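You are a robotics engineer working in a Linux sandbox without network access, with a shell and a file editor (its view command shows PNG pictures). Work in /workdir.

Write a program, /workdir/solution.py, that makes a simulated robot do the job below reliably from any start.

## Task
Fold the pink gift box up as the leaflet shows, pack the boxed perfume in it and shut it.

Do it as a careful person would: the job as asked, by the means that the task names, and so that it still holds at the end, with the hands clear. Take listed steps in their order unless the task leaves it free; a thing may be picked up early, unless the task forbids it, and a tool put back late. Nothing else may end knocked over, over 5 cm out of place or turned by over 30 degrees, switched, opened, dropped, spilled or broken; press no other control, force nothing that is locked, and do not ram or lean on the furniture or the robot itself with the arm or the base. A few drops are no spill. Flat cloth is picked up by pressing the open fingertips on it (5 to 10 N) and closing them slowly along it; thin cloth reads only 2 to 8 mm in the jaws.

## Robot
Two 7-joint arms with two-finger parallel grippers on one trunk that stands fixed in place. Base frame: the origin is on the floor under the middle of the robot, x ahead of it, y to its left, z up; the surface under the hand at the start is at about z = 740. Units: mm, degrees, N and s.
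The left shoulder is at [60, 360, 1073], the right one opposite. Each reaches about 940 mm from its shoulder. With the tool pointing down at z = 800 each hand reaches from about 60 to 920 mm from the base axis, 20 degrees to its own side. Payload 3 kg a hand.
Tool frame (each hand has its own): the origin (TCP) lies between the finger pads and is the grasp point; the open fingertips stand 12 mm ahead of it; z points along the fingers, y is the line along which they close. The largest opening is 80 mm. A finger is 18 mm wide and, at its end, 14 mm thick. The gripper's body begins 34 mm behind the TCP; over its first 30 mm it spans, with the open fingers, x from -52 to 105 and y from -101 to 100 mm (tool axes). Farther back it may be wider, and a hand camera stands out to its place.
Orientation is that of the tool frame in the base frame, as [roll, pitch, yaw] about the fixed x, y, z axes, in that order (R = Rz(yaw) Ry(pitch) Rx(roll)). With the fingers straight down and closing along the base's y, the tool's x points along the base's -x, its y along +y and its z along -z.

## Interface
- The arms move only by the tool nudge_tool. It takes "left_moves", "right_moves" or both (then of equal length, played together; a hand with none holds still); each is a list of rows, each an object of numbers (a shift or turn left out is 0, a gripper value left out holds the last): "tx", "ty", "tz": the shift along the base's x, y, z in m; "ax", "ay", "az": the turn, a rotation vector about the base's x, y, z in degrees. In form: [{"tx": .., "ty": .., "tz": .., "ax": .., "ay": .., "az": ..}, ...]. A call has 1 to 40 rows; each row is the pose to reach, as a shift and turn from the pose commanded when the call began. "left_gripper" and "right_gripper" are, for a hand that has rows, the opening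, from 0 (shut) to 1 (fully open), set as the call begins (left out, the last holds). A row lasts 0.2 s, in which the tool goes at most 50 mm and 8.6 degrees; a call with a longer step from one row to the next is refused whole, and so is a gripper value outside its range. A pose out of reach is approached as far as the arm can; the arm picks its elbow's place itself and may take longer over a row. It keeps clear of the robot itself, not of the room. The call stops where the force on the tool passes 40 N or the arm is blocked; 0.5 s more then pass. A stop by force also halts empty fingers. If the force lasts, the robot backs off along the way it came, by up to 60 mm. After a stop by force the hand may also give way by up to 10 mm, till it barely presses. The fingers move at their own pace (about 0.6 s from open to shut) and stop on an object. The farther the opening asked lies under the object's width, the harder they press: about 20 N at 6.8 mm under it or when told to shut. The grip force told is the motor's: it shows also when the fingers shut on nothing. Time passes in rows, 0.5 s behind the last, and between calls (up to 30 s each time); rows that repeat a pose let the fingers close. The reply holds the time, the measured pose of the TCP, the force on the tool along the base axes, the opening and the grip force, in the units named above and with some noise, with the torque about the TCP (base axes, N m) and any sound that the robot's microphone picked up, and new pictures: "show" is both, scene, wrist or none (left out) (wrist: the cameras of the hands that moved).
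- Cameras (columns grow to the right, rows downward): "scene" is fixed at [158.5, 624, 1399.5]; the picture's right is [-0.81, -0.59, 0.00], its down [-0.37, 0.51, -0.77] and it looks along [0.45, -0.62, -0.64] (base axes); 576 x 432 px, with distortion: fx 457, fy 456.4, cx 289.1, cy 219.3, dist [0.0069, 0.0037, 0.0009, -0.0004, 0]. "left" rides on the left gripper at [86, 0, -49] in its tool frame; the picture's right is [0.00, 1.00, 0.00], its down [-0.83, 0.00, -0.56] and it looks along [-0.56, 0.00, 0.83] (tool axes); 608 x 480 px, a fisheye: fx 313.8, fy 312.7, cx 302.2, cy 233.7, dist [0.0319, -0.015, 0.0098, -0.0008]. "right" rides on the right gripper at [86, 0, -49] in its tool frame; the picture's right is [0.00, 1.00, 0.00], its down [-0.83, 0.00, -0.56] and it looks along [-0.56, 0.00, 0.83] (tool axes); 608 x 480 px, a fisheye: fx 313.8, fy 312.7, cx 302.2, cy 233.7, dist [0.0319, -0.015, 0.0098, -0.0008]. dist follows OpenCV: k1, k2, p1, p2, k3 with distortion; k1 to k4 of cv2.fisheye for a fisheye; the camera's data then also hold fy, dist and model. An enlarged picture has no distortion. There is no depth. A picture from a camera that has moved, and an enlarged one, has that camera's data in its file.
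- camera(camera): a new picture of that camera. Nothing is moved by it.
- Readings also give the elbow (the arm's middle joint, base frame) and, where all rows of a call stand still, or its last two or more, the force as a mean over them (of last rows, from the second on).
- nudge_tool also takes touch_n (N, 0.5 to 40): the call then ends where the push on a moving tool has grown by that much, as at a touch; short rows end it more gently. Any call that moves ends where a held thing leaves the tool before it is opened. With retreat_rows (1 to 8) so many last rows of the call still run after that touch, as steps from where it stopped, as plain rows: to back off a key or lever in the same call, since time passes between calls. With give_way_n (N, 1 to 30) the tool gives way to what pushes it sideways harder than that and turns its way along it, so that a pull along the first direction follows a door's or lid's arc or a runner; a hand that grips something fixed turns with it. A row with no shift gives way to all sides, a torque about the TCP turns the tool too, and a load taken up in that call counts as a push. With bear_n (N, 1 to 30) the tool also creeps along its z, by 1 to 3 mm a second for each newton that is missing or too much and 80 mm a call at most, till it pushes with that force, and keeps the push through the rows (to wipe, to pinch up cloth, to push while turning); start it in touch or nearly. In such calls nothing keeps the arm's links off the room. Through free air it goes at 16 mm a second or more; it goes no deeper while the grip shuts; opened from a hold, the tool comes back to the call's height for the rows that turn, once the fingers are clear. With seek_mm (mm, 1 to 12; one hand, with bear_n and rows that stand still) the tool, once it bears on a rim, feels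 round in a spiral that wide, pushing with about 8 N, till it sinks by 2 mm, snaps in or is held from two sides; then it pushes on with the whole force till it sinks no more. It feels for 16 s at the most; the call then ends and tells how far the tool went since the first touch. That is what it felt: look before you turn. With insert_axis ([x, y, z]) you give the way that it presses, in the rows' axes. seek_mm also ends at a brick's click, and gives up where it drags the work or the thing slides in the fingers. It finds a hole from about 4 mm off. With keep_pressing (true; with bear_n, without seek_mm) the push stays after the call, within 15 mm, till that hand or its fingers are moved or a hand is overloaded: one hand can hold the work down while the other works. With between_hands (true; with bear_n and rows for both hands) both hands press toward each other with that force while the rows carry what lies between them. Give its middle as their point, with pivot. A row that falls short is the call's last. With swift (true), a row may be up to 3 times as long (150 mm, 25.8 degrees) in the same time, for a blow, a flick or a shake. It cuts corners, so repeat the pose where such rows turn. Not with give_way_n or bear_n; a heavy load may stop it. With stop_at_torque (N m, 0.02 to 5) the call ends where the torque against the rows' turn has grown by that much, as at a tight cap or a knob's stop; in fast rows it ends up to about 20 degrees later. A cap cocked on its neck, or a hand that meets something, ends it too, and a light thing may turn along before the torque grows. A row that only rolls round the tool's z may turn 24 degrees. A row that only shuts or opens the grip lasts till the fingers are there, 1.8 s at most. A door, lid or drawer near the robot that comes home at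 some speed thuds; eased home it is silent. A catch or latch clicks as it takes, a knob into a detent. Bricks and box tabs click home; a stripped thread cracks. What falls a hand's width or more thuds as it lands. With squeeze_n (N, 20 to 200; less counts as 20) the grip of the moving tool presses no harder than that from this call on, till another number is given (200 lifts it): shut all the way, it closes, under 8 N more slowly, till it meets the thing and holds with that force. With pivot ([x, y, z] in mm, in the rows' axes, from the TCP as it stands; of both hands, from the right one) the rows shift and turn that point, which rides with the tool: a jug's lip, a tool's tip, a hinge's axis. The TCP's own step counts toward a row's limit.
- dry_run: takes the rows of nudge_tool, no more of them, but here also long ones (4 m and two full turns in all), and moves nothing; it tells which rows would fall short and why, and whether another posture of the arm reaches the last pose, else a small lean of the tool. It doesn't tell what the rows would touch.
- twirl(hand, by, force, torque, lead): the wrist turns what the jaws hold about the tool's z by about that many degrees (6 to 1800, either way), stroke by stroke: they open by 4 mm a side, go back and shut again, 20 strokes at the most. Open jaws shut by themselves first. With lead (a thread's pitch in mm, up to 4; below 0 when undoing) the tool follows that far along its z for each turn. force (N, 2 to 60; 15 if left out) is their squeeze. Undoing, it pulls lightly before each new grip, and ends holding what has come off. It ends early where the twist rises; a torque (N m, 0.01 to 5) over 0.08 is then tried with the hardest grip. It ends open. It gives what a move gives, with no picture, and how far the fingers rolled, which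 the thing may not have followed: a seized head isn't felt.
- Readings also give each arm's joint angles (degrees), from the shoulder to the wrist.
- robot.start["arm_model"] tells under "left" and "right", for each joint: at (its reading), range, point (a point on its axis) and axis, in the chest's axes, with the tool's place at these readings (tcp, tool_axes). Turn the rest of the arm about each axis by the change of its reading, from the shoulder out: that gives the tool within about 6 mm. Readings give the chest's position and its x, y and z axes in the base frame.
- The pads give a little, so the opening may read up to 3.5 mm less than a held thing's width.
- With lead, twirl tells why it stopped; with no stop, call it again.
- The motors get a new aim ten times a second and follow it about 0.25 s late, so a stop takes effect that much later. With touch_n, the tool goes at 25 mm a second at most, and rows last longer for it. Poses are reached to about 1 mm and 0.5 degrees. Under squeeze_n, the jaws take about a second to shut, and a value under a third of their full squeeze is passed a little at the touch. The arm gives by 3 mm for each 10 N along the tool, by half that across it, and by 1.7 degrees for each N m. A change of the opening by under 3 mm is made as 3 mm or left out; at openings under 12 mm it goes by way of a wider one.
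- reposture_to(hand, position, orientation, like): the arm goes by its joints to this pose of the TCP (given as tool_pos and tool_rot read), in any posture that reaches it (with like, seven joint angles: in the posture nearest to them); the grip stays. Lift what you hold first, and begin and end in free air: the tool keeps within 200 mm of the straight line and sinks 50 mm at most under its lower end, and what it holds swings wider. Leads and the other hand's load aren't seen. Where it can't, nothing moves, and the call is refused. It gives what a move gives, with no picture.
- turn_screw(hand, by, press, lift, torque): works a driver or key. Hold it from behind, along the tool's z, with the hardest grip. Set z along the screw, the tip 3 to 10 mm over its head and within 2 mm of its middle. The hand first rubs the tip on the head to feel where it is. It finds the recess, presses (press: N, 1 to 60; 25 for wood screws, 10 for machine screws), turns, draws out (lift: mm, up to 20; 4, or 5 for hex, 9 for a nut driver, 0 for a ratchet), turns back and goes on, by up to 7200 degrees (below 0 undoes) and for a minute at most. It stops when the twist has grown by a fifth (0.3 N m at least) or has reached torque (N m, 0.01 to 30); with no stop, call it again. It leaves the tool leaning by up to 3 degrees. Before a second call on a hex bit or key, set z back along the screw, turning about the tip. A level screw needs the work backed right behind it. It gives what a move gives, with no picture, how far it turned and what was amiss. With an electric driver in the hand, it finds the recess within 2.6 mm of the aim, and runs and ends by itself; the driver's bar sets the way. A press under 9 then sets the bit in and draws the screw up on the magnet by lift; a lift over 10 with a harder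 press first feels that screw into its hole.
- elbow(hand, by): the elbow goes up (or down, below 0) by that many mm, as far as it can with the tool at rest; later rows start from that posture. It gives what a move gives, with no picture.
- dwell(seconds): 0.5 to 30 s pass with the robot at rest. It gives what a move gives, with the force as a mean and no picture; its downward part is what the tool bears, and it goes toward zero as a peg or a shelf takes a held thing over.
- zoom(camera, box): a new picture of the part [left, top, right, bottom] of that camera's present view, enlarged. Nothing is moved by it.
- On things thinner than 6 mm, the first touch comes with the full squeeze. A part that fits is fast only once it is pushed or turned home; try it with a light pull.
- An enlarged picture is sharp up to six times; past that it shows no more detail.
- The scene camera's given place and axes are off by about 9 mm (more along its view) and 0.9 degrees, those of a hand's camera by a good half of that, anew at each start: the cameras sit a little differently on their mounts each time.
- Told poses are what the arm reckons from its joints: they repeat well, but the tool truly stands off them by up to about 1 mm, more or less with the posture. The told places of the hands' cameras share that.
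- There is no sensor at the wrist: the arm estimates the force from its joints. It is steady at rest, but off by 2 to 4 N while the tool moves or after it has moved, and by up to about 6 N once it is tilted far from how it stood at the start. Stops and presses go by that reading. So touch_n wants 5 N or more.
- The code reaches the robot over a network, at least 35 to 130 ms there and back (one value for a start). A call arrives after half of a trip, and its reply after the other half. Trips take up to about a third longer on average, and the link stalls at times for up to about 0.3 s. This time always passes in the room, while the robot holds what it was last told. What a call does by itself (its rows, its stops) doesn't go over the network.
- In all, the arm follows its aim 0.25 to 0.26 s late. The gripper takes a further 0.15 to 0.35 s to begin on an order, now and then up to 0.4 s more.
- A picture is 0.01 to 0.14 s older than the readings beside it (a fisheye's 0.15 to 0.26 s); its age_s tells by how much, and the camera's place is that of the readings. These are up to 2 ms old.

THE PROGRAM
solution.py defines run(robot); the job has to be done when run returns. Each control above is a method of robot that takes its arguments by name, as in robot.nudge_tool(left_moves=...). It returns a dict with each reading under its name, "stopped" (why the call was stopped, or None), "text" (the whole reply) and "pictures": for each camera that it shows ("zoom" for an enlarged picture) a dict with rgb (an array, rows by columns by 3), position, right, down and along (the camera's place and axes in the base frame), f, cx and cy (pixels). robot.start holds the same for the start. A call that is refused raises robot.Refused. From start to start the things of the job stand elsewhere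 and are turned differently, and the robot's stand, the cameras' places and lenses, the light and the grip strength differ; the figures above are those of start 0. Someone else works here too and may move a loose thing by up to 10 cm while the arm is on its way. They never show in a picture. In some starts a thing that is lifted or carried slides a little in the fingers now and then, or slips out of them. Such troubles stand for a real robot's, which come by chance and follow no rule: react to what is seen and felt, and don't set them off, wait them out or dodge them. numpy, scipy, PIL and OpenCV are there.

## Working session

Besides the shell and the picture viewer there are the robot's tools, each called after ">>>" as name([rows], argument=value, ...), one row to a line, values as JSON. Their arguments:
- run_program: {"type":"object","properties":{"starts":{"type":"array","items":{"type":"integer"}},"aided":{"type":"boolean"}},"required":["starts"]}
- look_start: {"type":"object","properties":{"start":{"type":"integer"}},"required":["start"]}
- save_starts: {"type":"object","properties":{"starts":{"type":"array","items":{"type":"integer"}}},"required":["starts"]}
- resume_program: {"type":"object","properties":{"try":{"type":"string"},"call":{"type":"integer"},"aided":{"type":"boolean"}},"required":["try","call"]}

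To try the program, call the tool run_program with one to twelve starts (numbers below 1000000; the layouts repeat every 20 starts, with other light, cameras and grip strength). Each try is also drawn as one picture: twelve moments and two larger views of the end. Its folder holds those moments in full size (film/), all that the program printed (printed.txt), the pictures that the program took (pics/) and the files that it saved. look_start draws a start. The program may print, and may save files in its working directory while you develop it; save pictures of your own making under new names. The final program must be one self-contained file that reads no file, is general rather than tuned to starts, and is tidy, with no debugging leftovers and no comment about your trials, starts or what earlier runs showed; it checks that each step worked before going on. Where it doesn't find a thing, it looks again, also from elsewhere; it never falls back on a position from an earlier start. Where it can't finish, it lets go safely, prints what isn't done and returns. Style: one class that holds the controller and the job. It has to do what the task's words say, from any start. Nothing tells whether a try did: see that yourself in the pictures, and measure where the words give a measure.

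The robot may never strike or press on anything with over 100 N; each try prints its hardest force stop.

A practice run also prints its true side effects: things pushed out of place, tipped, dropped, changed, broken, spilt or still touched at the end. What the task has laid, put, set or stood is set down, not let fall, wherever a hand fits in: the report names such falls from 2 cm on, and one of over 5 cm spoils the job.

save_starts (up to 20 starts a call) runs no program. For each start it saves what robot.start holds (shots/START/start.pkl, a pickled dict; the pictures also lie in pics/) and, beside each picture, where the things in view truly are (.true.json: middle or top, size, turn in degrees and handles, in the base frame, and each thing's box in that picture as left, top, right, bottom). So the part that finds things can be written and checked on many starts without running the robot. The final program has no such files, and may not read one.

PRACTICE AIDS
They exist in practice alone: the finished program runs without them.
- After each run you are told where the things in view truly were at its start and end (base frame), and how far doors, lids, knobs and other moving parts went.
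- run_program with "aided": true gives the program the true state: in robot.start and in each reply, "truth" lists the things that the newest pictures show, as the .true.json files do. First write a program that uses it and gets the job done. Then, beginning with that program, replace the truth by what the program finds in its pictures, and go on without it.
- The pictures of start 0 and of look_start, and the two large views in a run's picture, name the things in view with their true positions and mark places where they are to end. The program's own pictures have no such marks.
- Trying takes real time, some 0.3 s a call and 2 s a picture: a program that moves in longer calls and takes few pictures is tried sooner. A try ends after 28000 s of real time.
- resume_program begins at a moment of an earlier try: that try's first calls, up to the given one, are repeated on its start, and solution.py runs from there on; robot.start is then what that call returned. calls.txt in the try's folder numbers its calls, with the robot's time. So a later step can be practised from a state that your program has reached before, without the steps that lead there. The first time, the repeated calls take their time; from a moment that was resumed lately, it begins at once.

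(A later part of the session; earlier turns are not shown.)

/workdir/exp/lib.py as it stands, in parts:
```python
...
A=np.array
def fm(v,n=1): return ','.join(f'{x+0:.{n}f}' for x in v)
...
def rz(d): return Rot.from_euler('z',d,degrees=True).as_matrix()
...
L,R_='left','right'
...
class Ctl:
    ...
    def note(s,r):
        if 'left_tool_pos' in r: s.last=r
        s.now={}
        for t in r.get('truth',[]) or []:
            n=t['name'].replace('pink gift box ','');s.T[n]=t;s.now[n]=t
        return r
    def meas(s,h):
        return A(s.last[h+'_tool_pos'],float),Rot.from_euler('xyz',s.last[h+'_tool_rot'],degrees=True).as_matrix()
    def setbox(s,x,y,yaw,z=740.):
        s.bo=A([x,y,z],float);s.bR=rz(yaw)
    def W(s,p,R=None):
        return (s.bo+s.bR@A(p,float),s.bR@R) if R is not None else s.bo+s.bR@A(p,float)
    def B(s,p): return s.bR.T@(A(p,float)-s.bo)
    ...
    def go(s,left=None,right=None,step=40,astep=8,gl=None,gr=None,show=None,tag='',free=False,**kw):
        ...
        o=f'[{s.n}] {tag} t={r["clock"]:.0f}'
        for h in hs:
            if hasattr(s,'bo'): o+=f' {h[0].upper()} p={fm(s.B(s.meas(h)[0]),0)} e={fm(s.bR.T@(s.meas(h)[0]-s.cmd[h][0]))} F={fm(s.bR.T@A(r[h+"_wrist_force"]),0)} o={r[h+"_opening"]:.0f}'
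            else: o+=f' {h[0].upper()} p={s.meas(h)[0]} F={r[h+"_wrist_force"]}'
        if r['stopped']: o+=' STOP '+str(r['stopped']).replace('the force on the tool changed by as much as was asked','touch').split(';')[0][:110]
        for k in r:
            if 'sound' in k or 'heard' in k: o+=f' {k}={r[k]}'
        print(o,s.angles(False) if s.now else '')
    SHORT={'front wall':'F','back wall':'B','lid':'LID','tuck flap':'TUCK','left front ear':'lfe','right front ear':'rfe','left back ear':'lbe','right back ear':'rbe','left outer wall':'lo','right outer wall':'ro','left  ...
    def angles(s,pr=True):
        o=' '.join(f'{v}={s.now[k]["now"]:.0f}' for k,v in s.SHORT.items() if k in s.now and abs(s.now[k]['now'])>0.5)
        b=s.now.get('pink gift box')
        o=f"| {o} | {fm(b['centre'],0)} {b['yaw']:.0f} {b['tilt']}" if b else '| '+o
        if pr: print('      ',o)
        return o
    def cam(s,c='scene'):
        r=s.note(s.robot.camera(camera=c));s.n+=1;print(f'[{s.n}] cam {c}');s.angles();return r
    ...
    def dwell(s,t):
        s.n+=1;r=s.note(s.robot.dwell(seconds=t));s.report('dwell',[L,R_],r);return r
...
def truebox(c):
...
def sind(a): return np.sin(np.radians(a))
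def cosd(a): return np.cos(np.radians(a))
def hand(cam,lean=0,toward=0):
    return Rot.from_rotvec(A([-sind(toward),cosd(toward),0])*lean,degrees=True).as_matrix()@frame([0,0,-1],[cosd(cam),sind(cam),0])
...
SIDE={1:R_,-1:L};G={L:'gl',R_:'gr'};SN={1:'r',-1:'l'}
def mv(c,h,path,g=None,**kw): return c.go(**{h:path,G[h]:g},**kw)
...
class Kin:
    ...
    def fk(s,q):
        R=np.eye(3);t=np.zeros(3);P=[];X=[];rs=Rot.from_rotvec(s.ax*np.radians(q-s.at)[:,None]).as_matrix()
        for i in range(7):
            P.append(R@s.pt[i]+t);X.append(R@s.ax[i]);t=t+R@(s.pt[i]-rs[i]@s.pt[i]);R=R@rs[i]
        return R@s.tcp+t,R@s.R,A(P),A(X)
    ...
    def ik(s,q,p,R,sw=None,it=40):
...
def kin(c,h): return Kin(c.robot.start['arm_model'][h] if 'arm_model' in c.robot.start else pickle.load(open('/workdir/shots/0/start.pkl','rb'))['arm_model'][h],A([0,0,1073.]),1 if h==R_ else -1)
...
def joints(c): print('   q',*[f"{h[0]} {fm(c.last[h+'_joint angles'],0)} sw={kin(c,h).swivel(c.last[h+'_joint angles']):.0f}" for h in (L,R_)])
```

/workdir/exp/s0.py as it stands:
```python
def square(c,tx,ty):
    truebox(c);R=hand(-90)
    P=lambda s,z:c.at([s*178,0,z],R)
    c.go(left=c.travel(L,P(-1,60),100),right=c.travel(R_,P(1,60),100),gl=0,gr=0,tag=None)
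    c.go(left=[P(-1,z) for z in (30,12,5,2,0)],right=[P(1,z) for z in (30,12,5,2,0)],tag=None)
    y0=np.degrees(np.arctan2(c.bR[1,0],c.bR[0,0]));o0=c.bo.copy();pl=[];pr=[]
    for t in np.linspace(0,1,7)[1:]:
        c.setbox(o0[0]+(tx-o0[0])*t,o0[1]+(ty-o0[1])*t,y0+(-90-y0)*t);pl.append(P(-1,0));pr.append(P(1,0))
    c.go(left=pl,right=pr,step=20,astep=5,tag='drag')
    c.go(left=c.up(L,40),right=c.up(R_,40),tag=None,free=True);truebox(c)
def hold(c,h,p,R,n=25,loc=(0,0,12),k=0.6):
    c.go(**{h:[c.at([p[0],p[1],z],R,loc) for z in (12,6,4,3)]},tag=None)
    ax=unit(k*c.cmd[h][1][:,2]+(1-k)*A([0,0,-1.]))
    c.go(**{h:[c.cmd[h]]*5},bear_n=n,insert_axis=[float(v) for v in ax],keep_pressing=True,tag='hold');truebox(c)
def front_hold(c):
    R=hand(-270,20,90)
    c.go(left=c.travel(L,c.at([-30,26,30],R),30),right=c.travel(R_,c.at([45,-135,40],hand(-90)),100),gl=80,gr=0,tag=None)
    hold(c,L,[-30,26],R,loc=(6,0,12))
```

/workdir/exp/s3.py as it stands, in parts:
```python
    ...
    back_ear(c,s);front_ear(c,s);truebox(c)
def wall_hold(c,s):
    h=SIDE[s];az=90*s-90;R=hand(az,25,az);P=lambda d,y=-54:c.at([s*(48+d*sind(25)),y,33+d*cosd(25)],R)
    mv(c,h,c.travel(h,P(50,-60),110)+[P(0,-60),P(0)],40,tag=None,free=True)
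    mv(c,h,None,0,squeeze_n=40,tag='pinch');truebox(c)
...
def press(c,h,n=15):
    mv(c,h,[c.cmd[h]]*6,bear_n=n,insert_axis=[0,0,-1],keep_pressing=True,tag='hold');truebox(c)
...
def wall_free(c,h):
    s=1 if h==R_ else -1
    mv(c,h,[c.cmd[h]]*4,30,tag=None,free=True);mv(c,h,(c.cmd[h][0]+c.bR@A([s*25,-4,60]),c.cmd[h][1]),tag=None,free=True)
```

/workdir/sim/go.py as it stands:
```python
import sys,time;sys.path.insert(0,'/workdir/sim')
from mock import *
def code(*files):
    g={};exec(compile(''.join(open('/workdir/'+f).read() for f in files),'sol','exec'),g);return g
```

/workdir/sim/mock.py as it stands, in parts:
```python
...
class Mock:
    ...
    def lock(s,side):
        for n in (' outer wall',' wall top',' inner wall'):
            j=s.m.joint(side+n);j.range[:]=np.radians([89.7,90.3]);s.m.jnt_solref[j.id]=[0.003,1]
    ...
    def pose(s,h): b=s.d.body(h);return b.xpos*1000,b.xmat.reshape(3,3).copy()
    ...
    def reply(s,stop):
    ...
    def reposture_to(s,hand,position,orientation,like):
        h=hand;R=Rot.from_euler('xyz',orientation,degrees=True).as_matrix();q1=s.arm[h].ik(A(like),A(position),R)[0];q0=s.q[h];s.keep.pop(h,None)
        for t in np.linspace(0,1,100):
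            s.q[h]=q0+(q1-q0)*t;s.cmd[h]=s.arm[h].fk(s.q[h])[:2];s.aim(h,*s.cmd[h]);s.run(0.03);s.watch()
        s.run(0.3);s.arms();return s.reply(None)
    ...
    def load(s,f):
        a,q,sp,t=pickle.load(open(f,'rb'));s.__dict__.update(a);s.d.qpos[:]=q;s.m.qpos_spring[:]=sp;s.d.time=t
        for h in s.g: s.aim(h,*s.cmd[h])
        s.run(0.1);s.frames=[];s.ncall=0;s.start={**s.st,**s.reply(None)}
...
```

```bash
cd /workdir; cat > exp/s4.py <<'E'
def wing(c,s,gmin=14,lean=65):
    h=SIDE[s];az=90*s-90;R=hand(az,lean,az);z=114
    def P(a,r,g=40,gap=0):
        return c.at([s*(77+r*cosd(a)+1.5*sind(a)),54+gap-r*sind(a)+1.5*cosd(a),z],R,(-8.7,s*(g/2+np.interp(a,[75,105],[13.5,0])),12))
    T=lambda g,u=50:c.at([s*u,56.5-g/2,z],R,(-8.7,0,12))
    p=P(0,80,gap=12)
    mv(c,h,[(p[0]+A([0,0,60]),p[1]),p,P(0,41,gap=10)],40,tag=None,free=True)
    mv(c,h,[P(a,np.interp(a,[75,105],[41,32])) for a in (0,15,30,45,60,75)],tag='w75')
    mv(c,h,[P(a,np.interp(a,[75,105],[41,32])) for a in (90,105,120,130)],tag='w130')
    mv(c,h,[T(27)]*3,27,tag='27');mv(c,h,[T(gmin)]*3,gmin,tag='sq');c.dwell(4)
    mv(c,h,[T(27),T(40),T(40)],40,tag=None);mv(c,h,[T(40,75),T(40,115)],tag='off')
def side_hold(c,s,lean=40):
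    h=SIDE[s];R=hand(-90,lean,-90);P=lambda d:c.at([s*85,-29-d*sind(lean),46+d*cosd(lean)],R)
    mv(c,h,c.travel(h,P(45),120)+[P(0)],30,tag=None,free=True)
    mv(c,h,None,0,squeeze_n=40,tag='pinch');press(c,h,12)
def side_free(c,s,lean=40):
    h=SIDE[s];mv(c,h,[c.cmd[h]]*4,22,tag=None,free=True)
    mv(c,h,(c.cmd[h][0]+c.bR@A([0,-55*sind(lean),55*cosd(lean)]),c.cmd[h][1]),tag=None,free=True)
def flap(c,s,back=92,lean=22):
    h=SIDE[s];az=90*s-90
    def P(f,l=0,r=22): return c.at([s*30,54+104.7*sind(f)-r*sind(l),59.4+104.7*cosd(f)+r*cosd(l)],hand(az,l,-90))
    mv(c,h,c.travel(h,P(0,0,90),250)+[P(0)],40,tag='flap',free=True);mv(c,h,None,0,squeeze_n=30,tag='pinch')
    mv(c,h,[P(f,lean*f/back) for f in np.linspace(0,back,13)[1:]],tag='back');c.dwell(5)
    mv(c,h,[P(f,l) for f,l in ((80,18),(70,14),(58,10))],tag='ease')
    mv(c,h,None,36,tag='open');mv(c,h,c.up(h,70),tag='up',free=True)
def pack(c,lean=10):
    h=R_;t=c.T['boxed perfume'];y0=np.degrees(np.arctan2(c.bR[1,0],c.bR[0,0]));az=(t['yaw']-y0+90)%180-90
    p=c.B(t['centre']);P=lambda z:c.at([p[0],p[1],z],hand(az))
    mv(c,h,c.travel(h,P(60),200)+[P(19)],70,tag='at',free=True);mv(c,h,[c.cmd[h]]*6,0,squeeze_n=20,tag='grip')
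    R=hand(0,lean,-90);Q=lambda z:c.at([0,3,3+z+22.5*sind(lean)],R,(0,0,31))
    mv(c,h,[c.up(h,110),Q(125),Q(70),Q(20),Q(6)],tag='in')
    mv(c,h,[Q(1)],tag='down',step=3);mv(c,h,None,53,tag='open');mv(c,h,c.up(h,110),tag='out');print(c.B(c.T['boxed perfume']['centre']),c.T['boxed perfume']['yaw'])
def lidpt(f,r,t=1.5): return 54-r*sind(f)+t*cosd(f),59.4+r*cosd(f)+t*sind(f)
def close(c,s):
    h=SIDE[s];az=90*s-90;R=hand(az);u=35*s
    P=lambda y,z,g=80:c.at([u,y,z],R,(0,-s*g/2,12))
    mv(c,h,c.travel(h,P(165,200),230)+[P(165,147)],80,tag='behind',free=True)
    mv(c,h,[P(110,147),P(80,147),P(*lidpt(0,87))],tag='up')
    mv(c,h,[P(*lidpt(f,87)) for f in (10,20,28,35)],tag='35')
    side_free(c,-s);o=SIDE[-s];mv(c,o,(c.cmd[o][0]+c.bR@A([-s*110,0,40]),c.cmd[o][1]),tag='clear')
    mv(c,h,[P(*lidpt(f,r)) for f,r in ((42,80),(50,72),(56,66))],tag='56')
    for g in (66,56,48,42): mv(c,h,[P(*lidpt(56,66),g)]*3,g,tag=f'g{g}')
    mv(c,h,[P(*lidpt(f,66),42) for f in (60,64,68,72)],tag='72')
    mv(c,h,[P(*lidpt(72,66),66)]*4,66,tag='open')
    mv(c,h,[P(*lidpt(f,r),66) for f,r in ((76,70),(80,75),(84,80),(87,85))],tag='87')
    mv(c,h,[c.cmd[h]]*10,bear_n=12,tag='press');mv(c,h,c.up(h,70),tag='off',free=True);c.dwell(3)
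E
cat > exp/e21.py <<'E'
def run(robot):
    c=Ctl(robot);truebox(c);c.SHORT={k:v for k,v in c.SHORT.items() if v in('B','LID','TUCK','lw','rw')}
    mv(c,L,c.at([-200,0,190],hand(-150)),tag=None,free=True)
    p=c.B(c.cmd[R_][0]);Rb=c.bR.T@c.cmd[R_][1];c.setbox(500,70,-90);mv(c,R_,[c.W(p+[0,0,3],Rb)],step=20,tag='drag');press(c,R_)
    wing(c,-1);joints(c)
    mv(c,L,c.at([-200,-40,200],hand(-120)),tag=None)
    wall_free(c,R_);mv(c,R_,c.at([220,-20,190],hand(0,30,0)),tag=None);truebox(c)
    side_hold(c,-1);wing(c,1);joints(c)
    mv(c,R_,c.at([190,40,230],hand(0,30,0)),tag=None)
    flap(c,1);joints(c)
    side_free(c,-1);mv(c,L,c.at([-260,-40,200],hand(-120)),tag=None);truebox(c)
    pack(c);joints(c)
    mv(c,R_,c.at([130,60,230],hand(0)),tag=None);truebox(c)
    side_hold(c,-1);close(c,1);joints(c)
E
cat > /tmp/t.py <<'E'
import sys;sys.path.insert(0,'/workdir/sim')
from go import *
ang={'front wall':90,'back wall':90,**{f'{s} {w} ear':90 for s in('left','right') for w in('front','back')},**{f'{s} {w}':90 for s in('left','right') for w in('outer wall','wall top','inner wall')}}
m=Mock(0,pose=(525,156,-87),ang=ang,mu_finger=0.6,lo=-130);m.lock('right');m.lock('left')
for n in ('front wall','back wall'): m.m.joint(n).range[:]=np.radians([89,90.5])
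g=code('exp/lib.py','exp/s0.py','exp/s1.py','exp/s2.py','exp/s3.py','exp/s4.py','exp/e21.py');c=g['Ctl'](m);g['truebox'](c);hand=g['hand']
c.SHORT={}
c.go(left=c.at([-150,60,300],hand(-90)),right=c.at([220,-30,300],hand(-90)))
g['swing'](c,'left',c.at([-200,0,260],hand(-150)));g['swing'](c,'right',c.at([220,0,200],hand(-30)))
g['wall_hold'](c,1);g['press'](c,'right');m.start=m.reply(None);m.frames=[];g['run'](m)
pickle.dump((m.frames,m.arm),open('/tmp/fr.pkl','wb'))
E
time python3 /tmp/t.py | cut -c1-150 | tail -n +6
```

```text
[2] drag t=17 R p=53,-54,43 e=0.0,-0.0,-4.4 F=0,-0,-0 o=3 | B=90 | 500,71,742 -90 1
[3] hold t=19 R p=53,-54,41 e=0.0,0.0,0.0 F=0,-0,15 o=3 | B=91 | 500,71,742 -90 0
    !! {'touch right cable / right lid wing': '', 'touch lid / right body': '', 'touch right lid wing / right body': ''}
[5] w75 t=24 L p=-105,49,111 e=-1.5,0.4,-0.0 F=-5,1,-0 o=40 | B=91 lw=68 rw=-1 | 500,71,742 -90 1
[6] w130 t=26 L p=-75,49,112 e=-2.8,0.8,0.5 F=-10,3,2 o=40 | B=91 LID=1 lw=119 rw=-2 | 501,69,743 -91 1
    !! {'touch right cable / right lid wing': ''}
[7] 27 t=27 L p=-67,44,112 e=-2.9,1.1,0.6 F=-10,4,2 o=27 | B=91 LID=1 lw=127 rw=-2 | 503,67,743 -92 1
[8] sq t=28 L p=-66,50,111 e=-1.9,0.5,0.0 F=-7,2,0 o=18 | B=91 lw=142 rw=-1 | 503,67,743 -93 1
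[9] dwell t=32 L p=-66,50,111 e=-1.9,0.7,0.1 F=-6,2,-0 o=17 R p=55,-54,41 e=1.1,0.2,0.0 F=4,1,15 o=4 | B=91 LID=-1 lw=144 rw=-1 | 502,67,743 -93 1
    !! {'touch right cable / right lid wing': ''}
[11] off t=34 L p=-130,36,111 e=0.0,-0.0,-0.0 F=0,0,0 o=40 | B=89 lw=83 rw=-1 | 500,70,742 -90 0
   q l -76,80,68,138,-21,26,-91 sw=74 r -35,73,63,128,-91,34,-1 sw=64
    !! {'left wrist straight': '[-80.  40.  79. 154. -13.  11. -55.]'}
    !! {'touch right wall top / right body': ''}
    !! {'left wrist straight': '[-131.   -2.  153.  151. -120.   11.  119.]', 'left near limit': '[-131.   -0.  147.  152. -107.    5.  112.]', 'left 
    !! {'left unreachable': '124 32 [-152.  -17.  164.  144. -134.   21.  119.]'}
[17] pinch t=45 L p=-85,-37,55 e=0.0,-0.0,0.2 F=-0,-1,3 o=9 | B=89 lw=83 rw=-1 | 500,70,742 -90 0
[18] hold t=47 L p=-85,-37,56 e=0.0,0.0,0.0 F=-0,-0,12 o=9 | B=89 lw=83 rw=-1 | 500,70,742 -90 0
    !! {'left unreachable': '130 33 [-153.  -17.  164.  144. -135.   20.  119.]', 'right wrist straight': '[-51.  81.  67. 131. -19.   9. -83.]'}
[20] w75 t=51 R p=105,49,111 e=1.5,0.6,0.0 F=5,3,0 o=40 | B=92 LID=7 lw=83 rw=61 | 499,70,744 -90 1
[21] w130 t=53 R p=75,49,112 e=3.3,0.5,0.6 F=11,2,2 o=40 | B=91 LID=8 lw=83 rw=118 | 502,72,745 -89 2
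[22] 27 t=54 R p=67,43,111 e=2.3,0.2,0.3 F=8,1,1 o=27 | B=91 LID=3 lw=83 rw=130 | 502,72,745 -88 2
[23] sq t=55 R p=67,50,112 e=2.3,0.1,0.4 F=8,1,1 o=16 | B=91 LID=-1 lw=83 rw=145 | 502,72,744 -89 2
[24] dwell t=59 L p=-87,-37,56 e=-2.0,-0.4,0.4 F=-7,-1,12 o=10 R p=67,50,111 e=2.1,0.4,0.3 F=7,1,1 o=16 | B=91 LID=-1 TUCK=1 lw=83 rw=145 | 502,72,744
    !! {'left unreachable': '125 33 [-152.  -17.  164.  144. -134.   21.  119.]', 'right wrist straight': '[-44.  80.  66. 130. -19.   4. -81.]'}
[26] off t=61 R p=130,36,111 e=-0.0,-0.0,-0.0 F=0,0,0 o=40 | B=90 TUCK=1 lw=83 rw=85 | 499,70,742 -90 0
   q l -151,-17,164,144,-134,21,119 sw=-5 r -54,80,67,134,-20,9,-83 sw=74
    !! {'left unreachable': '123 32 [-151.  -17.  164.  144. -134.   21.  119.]'}
[28] flap t=65 R p=30,54,198 e=-0.0,-0.0,0.0 F=0,0,0 o=40 | B=90 TUCK=1 lw=83 rw=84 | 500,70,742 -90 0
[29] pinch t=67 R p=30,54,198 e=-0.1,0.0,-0.2 F=1,-0,1 o=3 | B=90 lw=83 rw=84 | 500,70,742 -90 0
[30] back t=70 R p=31,147,89 e=0.5,1.5,1.5 F=2,6,5 o=3 | B=88 LID=-89 TUCK=112 lw=83 rw=84 | 499,70,741 -90 0
[31] dwell t=75 L p=-86,-38,56 e=-0.5,-1.3,0.8 F=-2,-4,12 o=9 R p=30,147,88 e=0.3,1.0,1.0 F=1,3,3 o=3 | B=88 LID=-89 TUCK=113 lw=83 rw=84 | 498,70,741
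    !! {'left unreachable': '121 32 [-151.  -17.  164.  144. -134.   21.  119.]'}
[32] ease t=76 R p=30,137,149 e=0.0,0.1,0.2 F=0,0,1 o=3 | B=88 LID=-56 TUCK=67 lw=83 rw=84 | 499,70,741 -90 0
[33] open t=77 R p=30,137,148 e=0.0,-0.0,-0.0 F=0,0,0 o=36 | B=90 LID=-53 TUCK=63 lw=83 rw=84 | 500,70,742 -90 0
[34] up t=78 R p=30,137,218 e=0.0,-0.0,-0.0 F=0,0,0 o=36 | B=90 LID=-52 TUCK=62 lw=83 rw=84 | 500,70,742 -90 0
   q l -151,-17,164,144,-134,21,119 sw=-5 r -2,39,46,95,-42,54,-30 sw=27
    !! {'left unreachable': '0 11 [-142.   -4.  158.  150. -124.    5.  119.]', 'left wrist straight': '[-134.    9.  141.  164.  -45.    6.   33.]'}
[38] at t=87 R p=234,83,31 e=0.0,0.0,0.0 F=0,0,0 o=70 | B=90 LID=-52 TUCK=62 lw=83 rw=84 | 500,70,741 -90 0
[39] grip t=88 R p=234,83,31 e=0.0,-0.0,-0.0 F=0,-0,0 o=45 | B=90 LID=-52 TUCK=62 lw=83 rw=84 | 500,70,742 -90 0
[40] in t=92 R p=-0,-2,43 e=-0.0,0.0,-0.3 F=-0,-0,-1 o=45 | B=90 LID=-52 TUCK=62 lw=83 rw=84 | 501,70,742 -90 0
[41] down t=93 R p=-0,-2,38 e=-0.0,0.0,-0.3 F=-0,-0,-1 o=45 | B=90 LID=-52 TUCK=62 lw=83 rw=84 | 501,70,741 -90 0
[42] open t=95 R p=0,-2,39 e=0.0,0.1,0.2 F=0,0,1 o=53 | B=89 LID=-52 TUCK=62 lw=83 rw=84 | 500,70,741 -90 0
[43] out t=96 R p=0,-2,148 e=0.0,-0.0,-0.0 F=0,0,0 o=53 | B=89 LID=-52 TUCK=62 lw=83 rw=84 | 500,70,741 -90 0
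[ 0.   2.3 19. ] 89.68334815260535
   q l -125,22,127,153,-26,44,-7 sw=18 r 3,32,44,116,-46,41,-13 sw=22
    !! {'left wrist straight': '[-133.   -2.  153.  151. -123.   11.  119.]', 'left near limit': '[-134.   -0.  147.  152. -111.    4.  114.]', 'left 
    !! {'left unreachable': '125 32 [-152.  -17.  164.  144. -134.   21.  119.]'}
[46] pinch t=102 L p=-85,-37,55 e=0.0,0.0,0.2 F=0,-1,1 o=9 | B=89 LID=-52 TUCK=62 lw=83 rw=84 | 500,70,742 -90 0
[47] hold t=104 L p=-85,-37,55 e=0.0,0.0,0.0 F=-0,1,12 o=9 | B=89 LID=-51 TUCK=62 lw=83 rw=84 | 500,70,741 -90 0
[48] behind t=106 R p=35,125,159 e=-0.0,0.0,0.0 F=0,0,0 o=80 | B=89 LID=-51 TUCK=62 lw=83 rw=84 | 500,69,742 -90 0
[49] up t=107 R p=35,16,161 e=0.1,0.7,2.3 F=0,2,8 o=80 | B=91 LID=-26 TUCK=129 lw=83 rw=84 | 500,70,741 -91 0
[50] 35 t=109 R p=35,-35,144 e=0.0,0.0,-0.0 F=0,0,0 o=80 | B=89 LID=-32 TUCK=70 lw=83 rw=84 | 500,70,741 -90 0
    !! {'left unreachable': '47 33 [-141.   -9.  164.  150. -130.   21.  119.]', 'arms close': (23, 7, 7)}
    !! {'left unreachable': '0 38 [-134.   -1.  153.  156. -141.   19.  119.]', 'left near limit': '[ -92.   37.   92.  164. -133.   40.  115.]'}
[53] clear t=112 L p=-195,-72,134 e=0.3,-0.1,0.1 F=0,0,0 o=22 | B=88 LID=-34 TUCK=70 lw=83 rw=84 | 500,70,741 -90 0
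    !! {'left near limit': '[ -94.   50.   89.  167. -133.   48.  104.]'}
[54] 56 t=114 R p=35,-40,110 e=0.0,-0.0,-0.0 F=0,0,0 o=80 | B=88 LID=-34 TUCK=70 lw=83 rw=84 | 500,70,741 -90 0
[55] g66 t=115 R p=35,-33,110 e=0.0,-0.0,-0.0 F=0,0,0 o=66 | B=88 LID=-34 TUCK=70 lw=83 rw=84 | 500,70,741 -90 0
[56] g56 t=116 R p=35,-28,110 e=0.0,-0.0,-0.0 F=0,0,0 o=56 | B=87 LID=-34 TUCK=70 lw=83 rw=84 | 500,70,741 -90 0
[57] g48 t=117 R p=35,-24,110 e=0.0,-0.0,-0.0 F=0,0,0 o=48 | B=87 LID=-34 TUCK=70 lw=83 rw=84 | 500,70,741 -90 0
[58] g42 t=118 R p=35,-21,110 e=0.0,-0.0,-0.0 F=0,0,0 o=42 | B=87 LID=-34 TUCK=70 lw=83 rw=84 | 500,70,741 -90 0
[59] 72 t=120 R p=35,-29,93 e=0.0,0.0,-0.0 F=0,0,0 o=42 | B=87 LID=-34 TUCK=70 lw=83 rw=84 | 500,70,741 -90 0
[60] open t=121 R p=35,-41,93 e=0.0,-0.0,-0.0 F=0,0,0 o=66 | B=87 LID=-34 TUCK=70 lw=83 rw=84 | 500,70,741 -90 0
[61] 87 t=123 R p=35,-64,77 e=0.0,0.0,-0.0 F=0,0,0 o=66 | B=87 LID=-34 TUCK=70 lw=83 rw=84 | 500,70,741 -90 0
[62] press t=126 R p=35,-64,46 e=0.0,0.0,0.0 F=0,-1,11 o=66 | B=87 LID=-34 TUCK=70 lw=83 rw=84 | 500,70,741 -90 0
[63] off t=127 R p=35,-64,113 e=-0.0,0.1,-3.2 F=0,0,0 o=66 | B=87 LID=-33 TUCK=70 lw=83 rw=84 | 500,70,741 -90 0
[64] dwell t=130 L p=-195,-72,134 e=0.3,-0.1,0.1 F=0,0,0 o=22 R p=35,-64,113 e=0.0,-0.0,0.0 F=0,0,0 o=66 | B=87 LID=-33 TUCK=70 lw=83 rw=84 | 500,70,7
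   q l -94,51,89,167,-133,49,103 sw=52 r -3,32,49,126,-39,39,-17 sw=23
real	0m46.975s
user	0m44.150s
sys	0m0.191s
```

```bash
cd /workdir; cat > tools/comfort.py <<'E'
import sys;sys.path.insert(0,'/workdir/sim')
from go import *
g=code('exp/lib.py');globals().update({k:g[k] for k in('hand','rz','Kin','fm','sind','cosd')})
st=pickle.load(open('/workdir/shots/0/start.pkl','rb'));K={h:Kin(st['arm_model'][h],A([0,0,1073.]),1 if h=='right' else -1) for h in('left','right')}
def scan(h,box,tip,R,sws=(-15,0,15,30,45,60,75)):
    k=K[h];Rw=rz(box[2])@R;p=A([box[0],box[1],740])+rz(box[2])@A(tip,float)-Rw@[0,0,12];o=[]
    for sw in sws:
        best=None
        for q5 in (-100,0,80):
            q=k.ik([-10,20+sw/2,10+sw,125,q5,60,0],p,Rw,sw,60);p1,R1,_,_=k.fk(q)
            if np.linalg.norm(p1-p)>2: continue
            if q[5]<0: q[4]+=180;q[5]*=-1;q[6]+=180;q=k.ik(q,p,Rw,sw)
            q[4]=(q[4]+180)%360-180;q[6]=(q[6]+225)%360-225;m=min(np.minimum(q-k.lo,k.hi-q).min(),q[5]-5)
            if best is None or m>best[0]: best=(m,q)
        o.append(f'{sw}:' +('--' if best is None else f'{best[0]:.0f}({best[1][4]:.0f},{best[1][5]:.0f},{best[1][6]:.0f})'))
    return ' '.join(o)
if __name__=='__main__':
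    for box in ((500,70,-90),(540,70,-90),(520,160,-90),(520,0,-90)):
        print(box)
        for n,h,tip,R in (('wingL','left',(-50,30,114),hand(-180,65,-180)),('wingR','right',(50,30,114),hand(0,65,0)),('sideL','left',(-85,-29,46),hand(-90,40,-90)),('sideR','right',(85,-29,46),hand(-90,40,-90)),
            ('flapL','left',(-30,150,80),hand(-180,22,-90)),('flapR','right',(30,150,80),hand(0,22,-90)),('hookL','left',(-30,140,115),hand(-180,20,90)),('hookR','right',(30,140,115),hand(0,20,90))):
            print(' ',n,scan(h,box,tip,R,(-15,0,20,40,60,75)))
E
python3 tools/comfort.py
```

```text
(500, 70, -90)
  wingL -15:42(96,76,-152) 0:42(88,63,-152) 20:41(76,47,-150) 40:26(58,31,-142) 60:13(22,18,-118) 75:13(-23,18,-85)
  wingR -15:49(108,68,-146) 0:50(101,56,-149) 20:34(91,39,-151) 40:18(77,23,-148) 60:3(48,8,-132) 75:-0(-34,5,-68)
  sideL -15:10(-145,15,-178) 0:9(-135,25,-200) 20:-9(-132,39,-218) 40:-9(-133,53,128) 60:4(-138,67,115) 75:14(-143,76,105)
  sideR -15:0(-106,15,-209) 0:-6(-108,27,-215) 20:-14(-113,43,-223) 40:-10(-119,59,129) 60:-2(-127,74,121) 75:6(-134,84,113)
  flapL -15:4(18,9,-74) 0:7(-40,12,-31) 20:21(-71,26,-13) 40:37(-87,42,-9) 60:32(-99,57,-10) 75:19(-108,68,-12)
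  flapR -15:14(1,19,-49) 0:18(-33,23,-27) 20:29(-61,34,-12) 40:43(-80,48,-7) 60:29(-95,61,-6) 75:18(-105,71,-8)
  hookL -15:56(23,74,-80) 0:59(8,71,-72) 20:54(-13,72,-60) 40:44(-32,77,-49) 60:31(-49,85,-41) 75:20(-62,93,-37)
  hookR -15:43(25,82,-68) 0:45(11,80,-62) 20:42(-9,80,-53) 40:35(-28,83,-45) 60:25(-47,89,-39) 75:17(-60,95,-36)
(540, 70, -90)
  wingL -15:49(94,76,-149) 0:49(85,64,-149) 20:43(72,48,-146) 40:28(53,33,-137) 60:16(18,21,-114) 75:17(-21,22,-86)
  wingR -15:57(106,68,-143) 0:51(97,56,-145) 20:35(85,40,-146) 40:20(69,25,-141) 60:6(35,11,-120) 75:4(-26,9,-75)
  sideL -15:8(-146,13,-180) 0:6(-135,22,-203) 20:-13(-131,36,-222) 40:-5(-133,50,124) 60:8(-137,64,111) 75:17(-142,73,102)
  sideR -15:-4(-105,13,-213) 0:-10(-108,25,-219) 20:-14(-113,41,133) 40:-6(-119,56,125) 60:2(-127,71,117) 75:10(-134,81,109)
  flapL -15:7(17,12,-74) 0:10(-32,15,-39) 20:22(-65,27,-20) 40:37(-83,42,-15) 60:31(-97,56,-15) 75:18(-106,67,-17)
  flapR -15:18(3,23,-52) 0:21(-28,26,-33) 20:31(-57,36,-19) 40:40(-77,48,-13) 60:27(-93,60,-12) 75:17(-104,70,-13)
  hookL -15:49(22,79,-79) 0:51(7,77,-72) 20:48(-13,77,-62) 40:39(-32,82,-53) 60:28(-49,89,-46) 75:19(-62,96,-42)
  hookR -15:27(24,95,-64) 0:28(10,93,-61) 20:27(-9,93,-56) 40:23(-28,95,-52) 60:18(-47,99,-49) 75:14(-61,103,-49)
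(520, 160, -90)
  wingL -15:45(85,81,-154) 0:45(77,69,-152) 20:43(63,53,-147) 40:33(43,38,-135) 60:25(9,30,-112) 75:19(-21,31,-90)
  wingR -15:52(112,61,-140) 0:45(104,50,-144) 20:30(93,35,-146) 40:15(79,20,-145) 60:1(50,6,-129) 75:-2(-39,3,-59)
  sideL -15:-5(-169,18,-163) 0:9(-155,23,-192) 20:-10(-145,34,-219) 40:-3(-143,45,122) 60:13(-145,57,106) 75:16(-148,65,94)
  sideR -15:-12(-82,17,131) 0:-13(-92,28,132) 20:-11(-102,44,130) 40:-6(-112,60,125) 60:0(-121,74,119) 75:6(-130,84,113)
  flapL -15:3(37,8,-99) 0:3(-37,8,-42) 20:17(-72,22,-20) 40:33(-88,38,-17) 60:32(-100,53,-18) 75:19(-108,65,-20)
  flapR -15:26(-1,31,-43) 0:28(-26,33,-30) 20:37(-52,42,-18) 40:35(-73,52,-12) 60:24(-90,63,-11) 75:15(-102,72,-12)
  hookL -15:58(20,73,-87) 0:60(5,71,-78) 20:56(-15,72,-66) 40:45(-34,78,-55) 60:31(-51,87,-47) 75:20(-63,95,-43)
  hookR -15:-- 0:-- 20:-- 40:-- 60:-- 75:--
(520, 0, -90)
  wingL -15:48(101,72,-148) 0:49(93,60,-149) 20:38(81,43,-149) 40:22(65,27,-143) 60:9(31,14,-120) 75:8(-24,13,-80)
  wingR -15:48(101,72,-148) 0:49(93,60,-149) 20:38(81,43,-149) 40:22(65,27,-143) 60:9(31,14,-120) 75:8(-24,13,-80)
  sideL -15:8(-126,13,-195) 0:-0(-121,25,-209) 20:-13(-122,40,-222) 40:-8(-126,55,127) 60:2(-132,69,117) 75:11(-138,79,108)
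  sideR -15:8(-126,13,-195) 0:-0(-121,25,-209) 20:-13(-122,40,-222) 40:-8(-126,55,127) 60:2(-132,69,117) 75:11(-138,79,108)
  flapL -15:10(7,15,-60) 0:13(-33,18,-32) 20:26(-64,31,-15) 40:40(-82,45,-10) 60:30(-96,59,-10) 75:18(-106,69,-12)
  flapR -15:10(7,15,-60) 0:13(-33,18,-32) 20:26(-64,31,-15) 40:40(-82,45,-10) 60:30(-96,59,-10) 75:18(-106,69,-12)
  hookL -15:47(23,80,-74) 0:49(9,78,-67) 20:46(-11,78,-57) 40:38(-30,82,-49) 60:27(-48,89,-42) 75:18(-61,95,-38)
  hookR -15:47(23,80,-74) 0:49(9,78,-67) 20:46(-11,78,-57) 40:38(-30,82,-49) 60:27(-48,89,-42) 75:18(-61,95,-38)
```

```bash
cd /workdir; python3 - <<'E'
s=open('exp/s4.py').read()
keep=s[s.index("def flap"):s.index("def close")]
new='''def best_q(k,pose,sw):
    best=None
    for q5 in (-90,0,80):
        q=k.ik([-10,20+sw/2,10+sw,125,q5,60,0],*pose,sw,60)
        if q[5]<0: q[4]+=180;q[5]*=-1;q[6]+=180;q=k.ik(q,*pose,sw)
        q[4]=(q[4]+180)%360-180;q[6]=(q[6]+225)%360-225;m=min(np.minimum(q-k.lo,k.hi-q).min(),q[5]-5)-np.linalg.norm(k.fk(q)[0]-pose[0])
        if best is None or m>best[0]: best=(m,q)
    return best[1]
def posture(c,h,pose,sw):
    q=best_q(kin(c,h),pose,sw);e=Rot.from_matrix(pose[1]).as_euler('xyz',degrees=True)
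    r=c.note(c.robot.reposture_to(hand=h,position=[float(v) for v in pose[0]],orientation=[float(v) for v in e],like=[float(v) for v in q]));c.n+=1;c.cmd[h]=c.meas(h)
    print('posture',h,fm(q,0),'got',fm(r[h+'_joint angles'],0),f"t={r['clock']:.0f}",r['stopped'] or '')
def level(s,lean=78): return hand(270-90*s,lean,90-90*s)
def wing(c,s,gmin=12):
    h=SIDE[s];R=level(s);z=118
    def P(a,r,g=40,gap=0):
        return c.at([s*(77+r*cosd(a)+1.5*sind(a)),54+gap-r*sind(a)+1.5*cosd(a),z],R,(8.7,-s*(g/2+np.interp(a,[75,105],[13.5,0])),12))
    T=lambda g,u=50:c.at([s*u,56.5-g/2,z],R,(8.7,0,12))
    posture(c,h,c.at([s*240,20,240],R),10)
    mv(c,h,[P(0,90,gap=12),P(0,42,gap=10)],40,tag=None,free=True)
    mv(c,h,[P(a,np.interp(a,[75,105],[42,33])) for a in np.linspace(-8,75,12)],tag='w75')
    mv(c,h,[P(a,np.interp(a,[75,105],[42,33])) for a in np.linspace(80,130,10)],tag='w130')
    mv(c,h,[T(27)]*3,27,tag='27');mv(c,h,[T(gmin)]*3,gmin,tag='sq');c.dwell(4)
    mv(c,h,[T(27),T(40),T(40)],40,tag=None);mv(c,h,[T(40,75),T(40,115)],tag='off');mv(c,h,c.at([s*240,20,240],R),tag=None)
def mid_hold(c,s,lean=12):
    h=SIDE[s];az=90*s-90;R=hand(az,lean,az);P=lambda d:c.at([s*(20+d*sind(lean)),-54,31+d*cosd(lean)],R)
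    posture(c,h,c.at([s*240,-70,240],R),40)
    mv(c,h,[c.at([s*110,-110,120],R),c.at([s*32,-110,85],R),P(50),P(0)],30,tag=None,free=True)
    mv(c,h,None,0,squeeze_n=40,tag='pinch');press(c,h)
def mid_free(c,s,lean=12):
    h=SIDE[s];mv(c,h,[c.cmd[h]]*4,24,tag=None,free=True);R=c.cmd[h][1];p=c.cmd[h][0]
    mv(c,h,[(p+c.bR@A(d),R) for d in ([s*10,0,50],[s*10,-60,55],[s*200,-60,190])],tag=None,free=True)
def rim_hold(c,s):
    h=SIDE[s];R=level(s);P=lambda z,u=85.5:c.at([s*u,-6,z],R,(-8.7,0,12))
    posture(c,h,c.at([s*240,0,240],R),10)
    mv(c,h,[P(100,120),P(75),P(64),P(61.5)],56,tag=None,free=True);press(c,h,18)
'''+keep+'''def close(c,s):
    h=SIDE[s];R=level(s,70)
    P=lambda y,z,g=80,u=45:c.at([s*u,y,z],R,(-8.7,s*g/2,12))
    def Q(f,r,g=80,u=45,gap=0):
        y,z=lidpt(f,r,1.5+gap);return P(y,z-(29 if f<0 else 0),g,u)
    posture(c,h,c.at([s*240,80,240],R),10)
    mv(c,h,[Q(-78,84,u=130),Q(-78,84)],80,tag='under',free=True)
    mv(c,h,[Q(f,90) for f in range(-66,0,7)]+[Q(0,65)],tag='up')
    mv(c,h,[Q(f,r) for f,r in ((8,72),(16,78),(24,80),(32,78),(40,74),(48,70),(56,66))],tag='56')
    for g in (66,56,48,42): mv(c,h,[Q(56,66,g)]*3,g,tag=f'g{g}')
    mv(c,h,[Q(f,66,42) for f in (60,64,68,72)],tag='72')
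    mv(c,h,[Q(72,66,66)]*4,66,tag='open')
    mv(c,h,[Q(f,r,66) for f,r in ((76,70),(80,75),(84,80),(87,85))],tag='87')
    mv(c,h,[c.cmd[h]]*10,bear_n=12,insert_axis=[0,0,-1],tag='press');mv(c,h,c.up(h,70),tag='off',free=True);c.dwell(3)
'''
open('exp/s4.py','w').write(new)
E
cat > exp/e21.py <<'E'
def run(robot):
    c=Ctl(robot);truebox(c);c.SHORT={k:v for k,v in c.SHORT.items() if v in('B','LID','TUCK','lw','rw')}
    mv(c,L,c.at([-240,0,240],hand(-150)),tag=None,free=True)
    wing(c,-1);joints(c)
    wall_free(c,R_);mv(c,R_,[c.at([100,-110,110],hand(0,25,0)),c.at([240,-60,240],hand(0,10,0))],tag=None);truebox(c)
    mid_hold(c,-1);wing(c,1);joints(c)
    posture(c,R_,c.at([220,40,300],hand(0)),30)
    flap(c,1);joints(c)
    mid_free(c,-1);truebox(c)
    pack(c);joints(c)
    mv(c,R_,c.at([240,0,240],hand(0)),tag=None);truebox(c)
    rim_hold(c,1);close(c,-1);joints(c)
E
sed -i 's/return c.at(\[s\*30,54+104.7/return c.at([s*38,54+104.7/' exp/s4.py
python3 /tmp/t.py | cut -c1-150 | tail -n +6
```

```text
posture left -58,20,30,125,56,89,37 got -58,20,30,125,56,89,37 t=19 
    !! {'touch right cable / right lid wing': '', 'touch lid / right body': ''}
[4] w75 t=24 L p=-104,48,112 e=-1.4,0.3,-0.0 F=-5,1,-0 o=40 | B=91 LID=1 lw=69 | 526,156,742 -87 1
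[5] w130 t=26 L p=-73,48,112 e=-2.3,0.6,0.2 F=-8,2,1 o=40 | B=91 LID=1 lw=121 rw=-1 | 527,154,743 -89 1
    !! {'touch right cable / right lid wing': ''}
[6] 27 t=28 L p=-66,44,112 e=-2.6,0.9,0.5 F=-9,3,2 o=27 | B=92 LID=1 lw=129 rw=-2 | 528,153,743 -89 1
[7] sq t=29 L p=-65,51,112 e=-1.8,0.5,0.0 F=-6,2,0 o=15 | B=91 lw=148 rw=-1 | 528,153,743 -90 1
[8] dwell t=33 L p=-65,51,112 e=-1.8,0.6,0.0 F=-6,2,-0 o=15 R p=54,-54,44 e=0.9,0.2,0.3 F=3,1,15 o=4 | B=91 LID=-1 lw=149 rw=-1 | 527,153,743 -90 1
    !! {'touch right cable / right lid wing': ''}
[10] off t=35 L p=-129,36,112 e=0.0,-0.0,-0.0 F=0,0,0 o=40 | B=90 lw=87 rw=-1 | 525,155,742 -88 0
   q l -59,21,32,125,56,88,37 sw=11 r -22,78,66,114,-85,38,-6 sw=67
posture left -128,43,117,152,-31,55,-71 got -128,43,117,152,-31,55,-71 t=44 
    !! {'left wrist straight': '[-23.  26.  37. 147. -28.   9. -49.]', 'touch left pilot / left lid wing': ''}
[17] pinch t=49 L p=-23,-55,46 e=0.1,-0.4,0.0 F=-2,-2,10 o=3 | B=90 LID=4 lw=93 rw=-1 | 526,155,742 -87 0
[18] hold t=51 L p=-23,-55,46 e=0.0,0.0,0.0 F=-3,-2,15 o=3 | B=90 LID=4 lw=94 rw=-1 | 526,155,741 -87 0
posture right -22,18,33,128,83,68,38 got -22,18,33,128,83,68,38 t=54 
[21] w75 t=59 R p=104,47,112 e=1.5,0.1,-0.3 F=5,0,-1 o=40 | B=90 LID=3 lw=94 rw=70 | 526,155,742 -87 0
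[22] w130 t=62 R p=73,48,112 e=2.5,0.3,0.1 F=9,1,0 o=40 | B=91 LID=2 lw=95 rw=129 | 526,156,742 -87 0
[23] 27 t=63 R p=65,43,112 e=1.8,-0.2,-0.3 F=6,-1,-1 o=27 | B=89 LID=4 lw=96 rw=138 | 527,156,742 -87 0
[24] sq t=64 R p=65,50,112 e=1.0,-0.2,-0.3 F=4,-1,-1 o=14 | B=89 LID=3 lw=96 rw=158 | 527,156,741 -87 0
[25] dwell t=68 L p=-23,-54,46 e=0.2,0.9,-0.0 F=-2,1,15 o=3 R p=65,50,112 e=1.0,-0.0,-0.3 F=3,-0,-1 o=14 | B=89 LID=3 lw=96 rw=158 | 527,156,741 -87 0
    !! {'touch left pilot / left lid wing': '', 'left wrist straight': '[-21.  26.  34. 148. -29.   7. -48.]'}
[27] off t=70 R p=129,36,112 e=-0.0,-0.0,0.0 F=0,0,0 o=40 | B=89 LID=3 lw=92 rw=94 | 526,156,741 -87 0
   q l -21,26,34,148,-29,7,-48 sw=15 r -24,20,36,128,82,66,37 sw=12
posture right -37,29,77,108,-31,67,-42 got -37,29,77,108,-31,67,-42 t=75 
[30] flap t=78 R p=38,54,198 e=0.0,0.0,0.0 F=0,0,0 o=40 | B=89 LID=3 lw=92 rw=94 | 526,156,741 -87 0
[31] pinch t=79 R p=38,54,198 e=0.4,0.4,-0.1 F=2,-1,-2 o=3 | B=88 LID=2 TUCK=-1 lw=90 rw=94 | 526,155,741 -87 0
    !! {'touch left pilot / left lid wing': '', 'left wrist straight': '[-24.  27.  37. 147. -28.   9. -50.]', 'arms close': (22, 8, 8)}
[32] back t=82 R p=38,147,89 e=0.2,1.3,1.5 F=1,4,5 o=3 | B=90 LID=-90 TUCK=112 lw=87 rw=94 | 526,155,741 -87 0
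[33] dwell t=87 L p=-23,-54,45 e=0.6,1.0,-0.6 F=-1,1,15 o=3 R p=38,147,88 e=0.3,0.8,1.0 F=1,2,3 o=3 | B=90 LID=-90 TUCK=112 lw=87 rw=94 | 526,155,741 
    !! {'left wrist straight': '[-24.  27.  37. 147. -28.   9. -50.]'}
[34] ease t=88 R p=38,137,148 e=0.3,-0.2,0.0 F=1,-2,-1 o=3 | B=89 LID=-55 TUCK=66 lw=87 rw=94 | 526,155,742 -87 0
[35] open t=90 R p=38,137,148 e=0.0,-0.0,-0.0 F=0,0,0 o=36 | B=90 LID=-55 TUCK=62 lw=87 rw=94 | 526,155,742 -87 0
[36] up t=91 R p=38,137,218 e=0.0,-0.0,-0.0 F=0,0,0 o=36 | B=90 LID=-55 TUCK=62 lw=87 rw=94 | 526,155,742 -87 0
   q l -24,27,37,147,-28,9,-50 sw=17 r 9,55,50,70,-51,67,-31 sw=39
[39] at t=99 R p=322,41,31 e=0.0,0.0,0.0 F=0,0,0 o=70 | B=90 LID=-54 TUCK=62 lw=87 rw=94 | 526,155,741 -87 0
[40] grip t=100 R p=322,41,31 e=0.0,-0.0,-0.0 F=0,-0,0 o=45 | B=90 LID=-54 TUCK=62 lw=87 rw=94 | 527,155,741 -87 0
[41] in t=104 R p=-0,-2,43 e=-0.0,0.0,-0.3 F=-0,-0,-1 o=45 | B=90 LID=-54 TUCK=62 lw=87 rw=94 | 527,155,741 -87 0
[42] down t=105 R p=-0,-2,38 e=-0.0,0.0,-0.3 F=-0,-0,-1 o=45 | B=91 LID=-54 TUCK=62 lw=87 rw=94 | 527,155,741 -87 0
[43] open t=107 R p=-0,-2,39 e=-0.0,0.1,0.3 F=-0,0,2 o=53 | B=90 LID=-53 TUCK=62 lw=87 rw=93 | 527,155,741 -87 0
[44] out t=108 R p=0,-2,148 e=0.0,-0.0,-0.0 F=0,0,0 o=53 | B=90 LID=-53 TUCK=62 lw=87 rw=93 | 527,155,741 -87 0
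[ 0.   2.1 19. ] 92.52058009511646
   q l -133,47,120,161,-35,53,-67 sw=42 r 9,48,49,96,-54,54,-13 sw=34
posture right -26,16,38,132,83,68,37 got -26,16,38,132,83,68,37 t=113 
[48] hold t=118 R p=95,-6,72 e=0.0,0.0,0.0 F=-1,-0,18 o=56 | B=90 LID=-53 TUCK=62 lw=87 rw=93 | 527,155,741 -87 0
posture left -48,24,26,115,54,83,44 got -48,24,26,115,54,83,44 t=121 
[50] under t=124 L p=-57,97,59 e=-3.2,0.6,0.4 F=-11,2,1 o=80 | B=89 LID=-56 TUCK=61 lw=86 rw=105 | 527,112,741 -90 0
    !! {'touch right outer wall / right body': ''}
[51] up t=126 L p=-50,15,136 e=3.2,-0.6,-0.4 F=0,0,0 o=80 | B=89 LID=-56 TUCK=61 lw=87 rw=103 | 526,113,741 -90 0
[52] 56 t=128 L p=-50,-40,109 e=3.2,-0.6,-0.4 F=0,0,0 o=80 | B=89 LID=-56 TUCK=61 lw=87 rw=103 | 526,113,741 -90 0
[53] g66 t=130 L p=-50,-33,109 e=3.2,-0.6,-0.4 F=0,0,0 o=66 | B=89 LID=-56 TUCK=61 lw=87 rw=103 | 526,113,741 -90 0
[54] g56 t=131 L p=-50,-28,109 e=3.2,-0.6,-0.4 F=0,0,0 o=56 | B=89 LID=-56 TUCK=61 lw=87 rw=103 | 526,113,741 -90 0
[55] g48 t=132 L p=-50,-24,109 e=3.2,-0.6,-0.4 F=0,0,0 o=48 | B=89 LID=-56 TUCK=61 lw=87 rw=103 | 526,113,741 -90 0
[56] g42 t=133 L p=-50,-21,109 e=3.2,-0.6,-0.4 F=0,0,0 o=42 | B=89 LID=-56 TUCK=61 lw=87 rw=103 | 526,113,741 -90 0
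[57] 72 t=135 L p=-50,-30,93 e=3.2,-0.6,-0.4 F=0,0,0 o=42 | B=89 LID=-56 TUCK=61 lw=87 rw=103 | 526,113,741 -90 0
[58] open t=136 L p=-50,-42,93 e=3.2,-0.6,-0.4 F=0,0,0 o=66 | B=89 LID=-56 TUCK=61 lw=87 rw=103 | 526,113,741 -90 0
[59] 87 t=137 L p=-50,-64,77 e=3.2,-0.6,-0.4 F=0,0,0 o=66 | B=89 LID=-56 TUCK=61 lw=87 rw=103 | 526,113,741 -90 0
[60] press t=140 L p=-50,-64,73 e=0.0,0.0,0.0 F=0,-0,12 o=66 | B=89 LID=-56 TUCK=61 lw=87 rw=103 | 526,113,741 -90 0
[61] off t=141 L p=-50,-64,139 e=-0.1,0.1,-3.4 F=0,0,0 o=66 | B=89 LID=-56 TUCK=61 lw=87 rw=103 | 526,113,741 -90 0
[62] dwell t=144 L p=-50,-64,139 e=0.0,0.0,0.0 F=0,0,0 o=66 R p=97,-7,66 e=1.6,-0.3,-6.2 F=5,-1,16 o=56 | B=89 LID=-56 TUCK=61 lw=87 rw=103 | 526,113,
   q l -43,19,42,147,79,59,21 sw=13 r -6,51,37,114,93,46,18 sw=29
```

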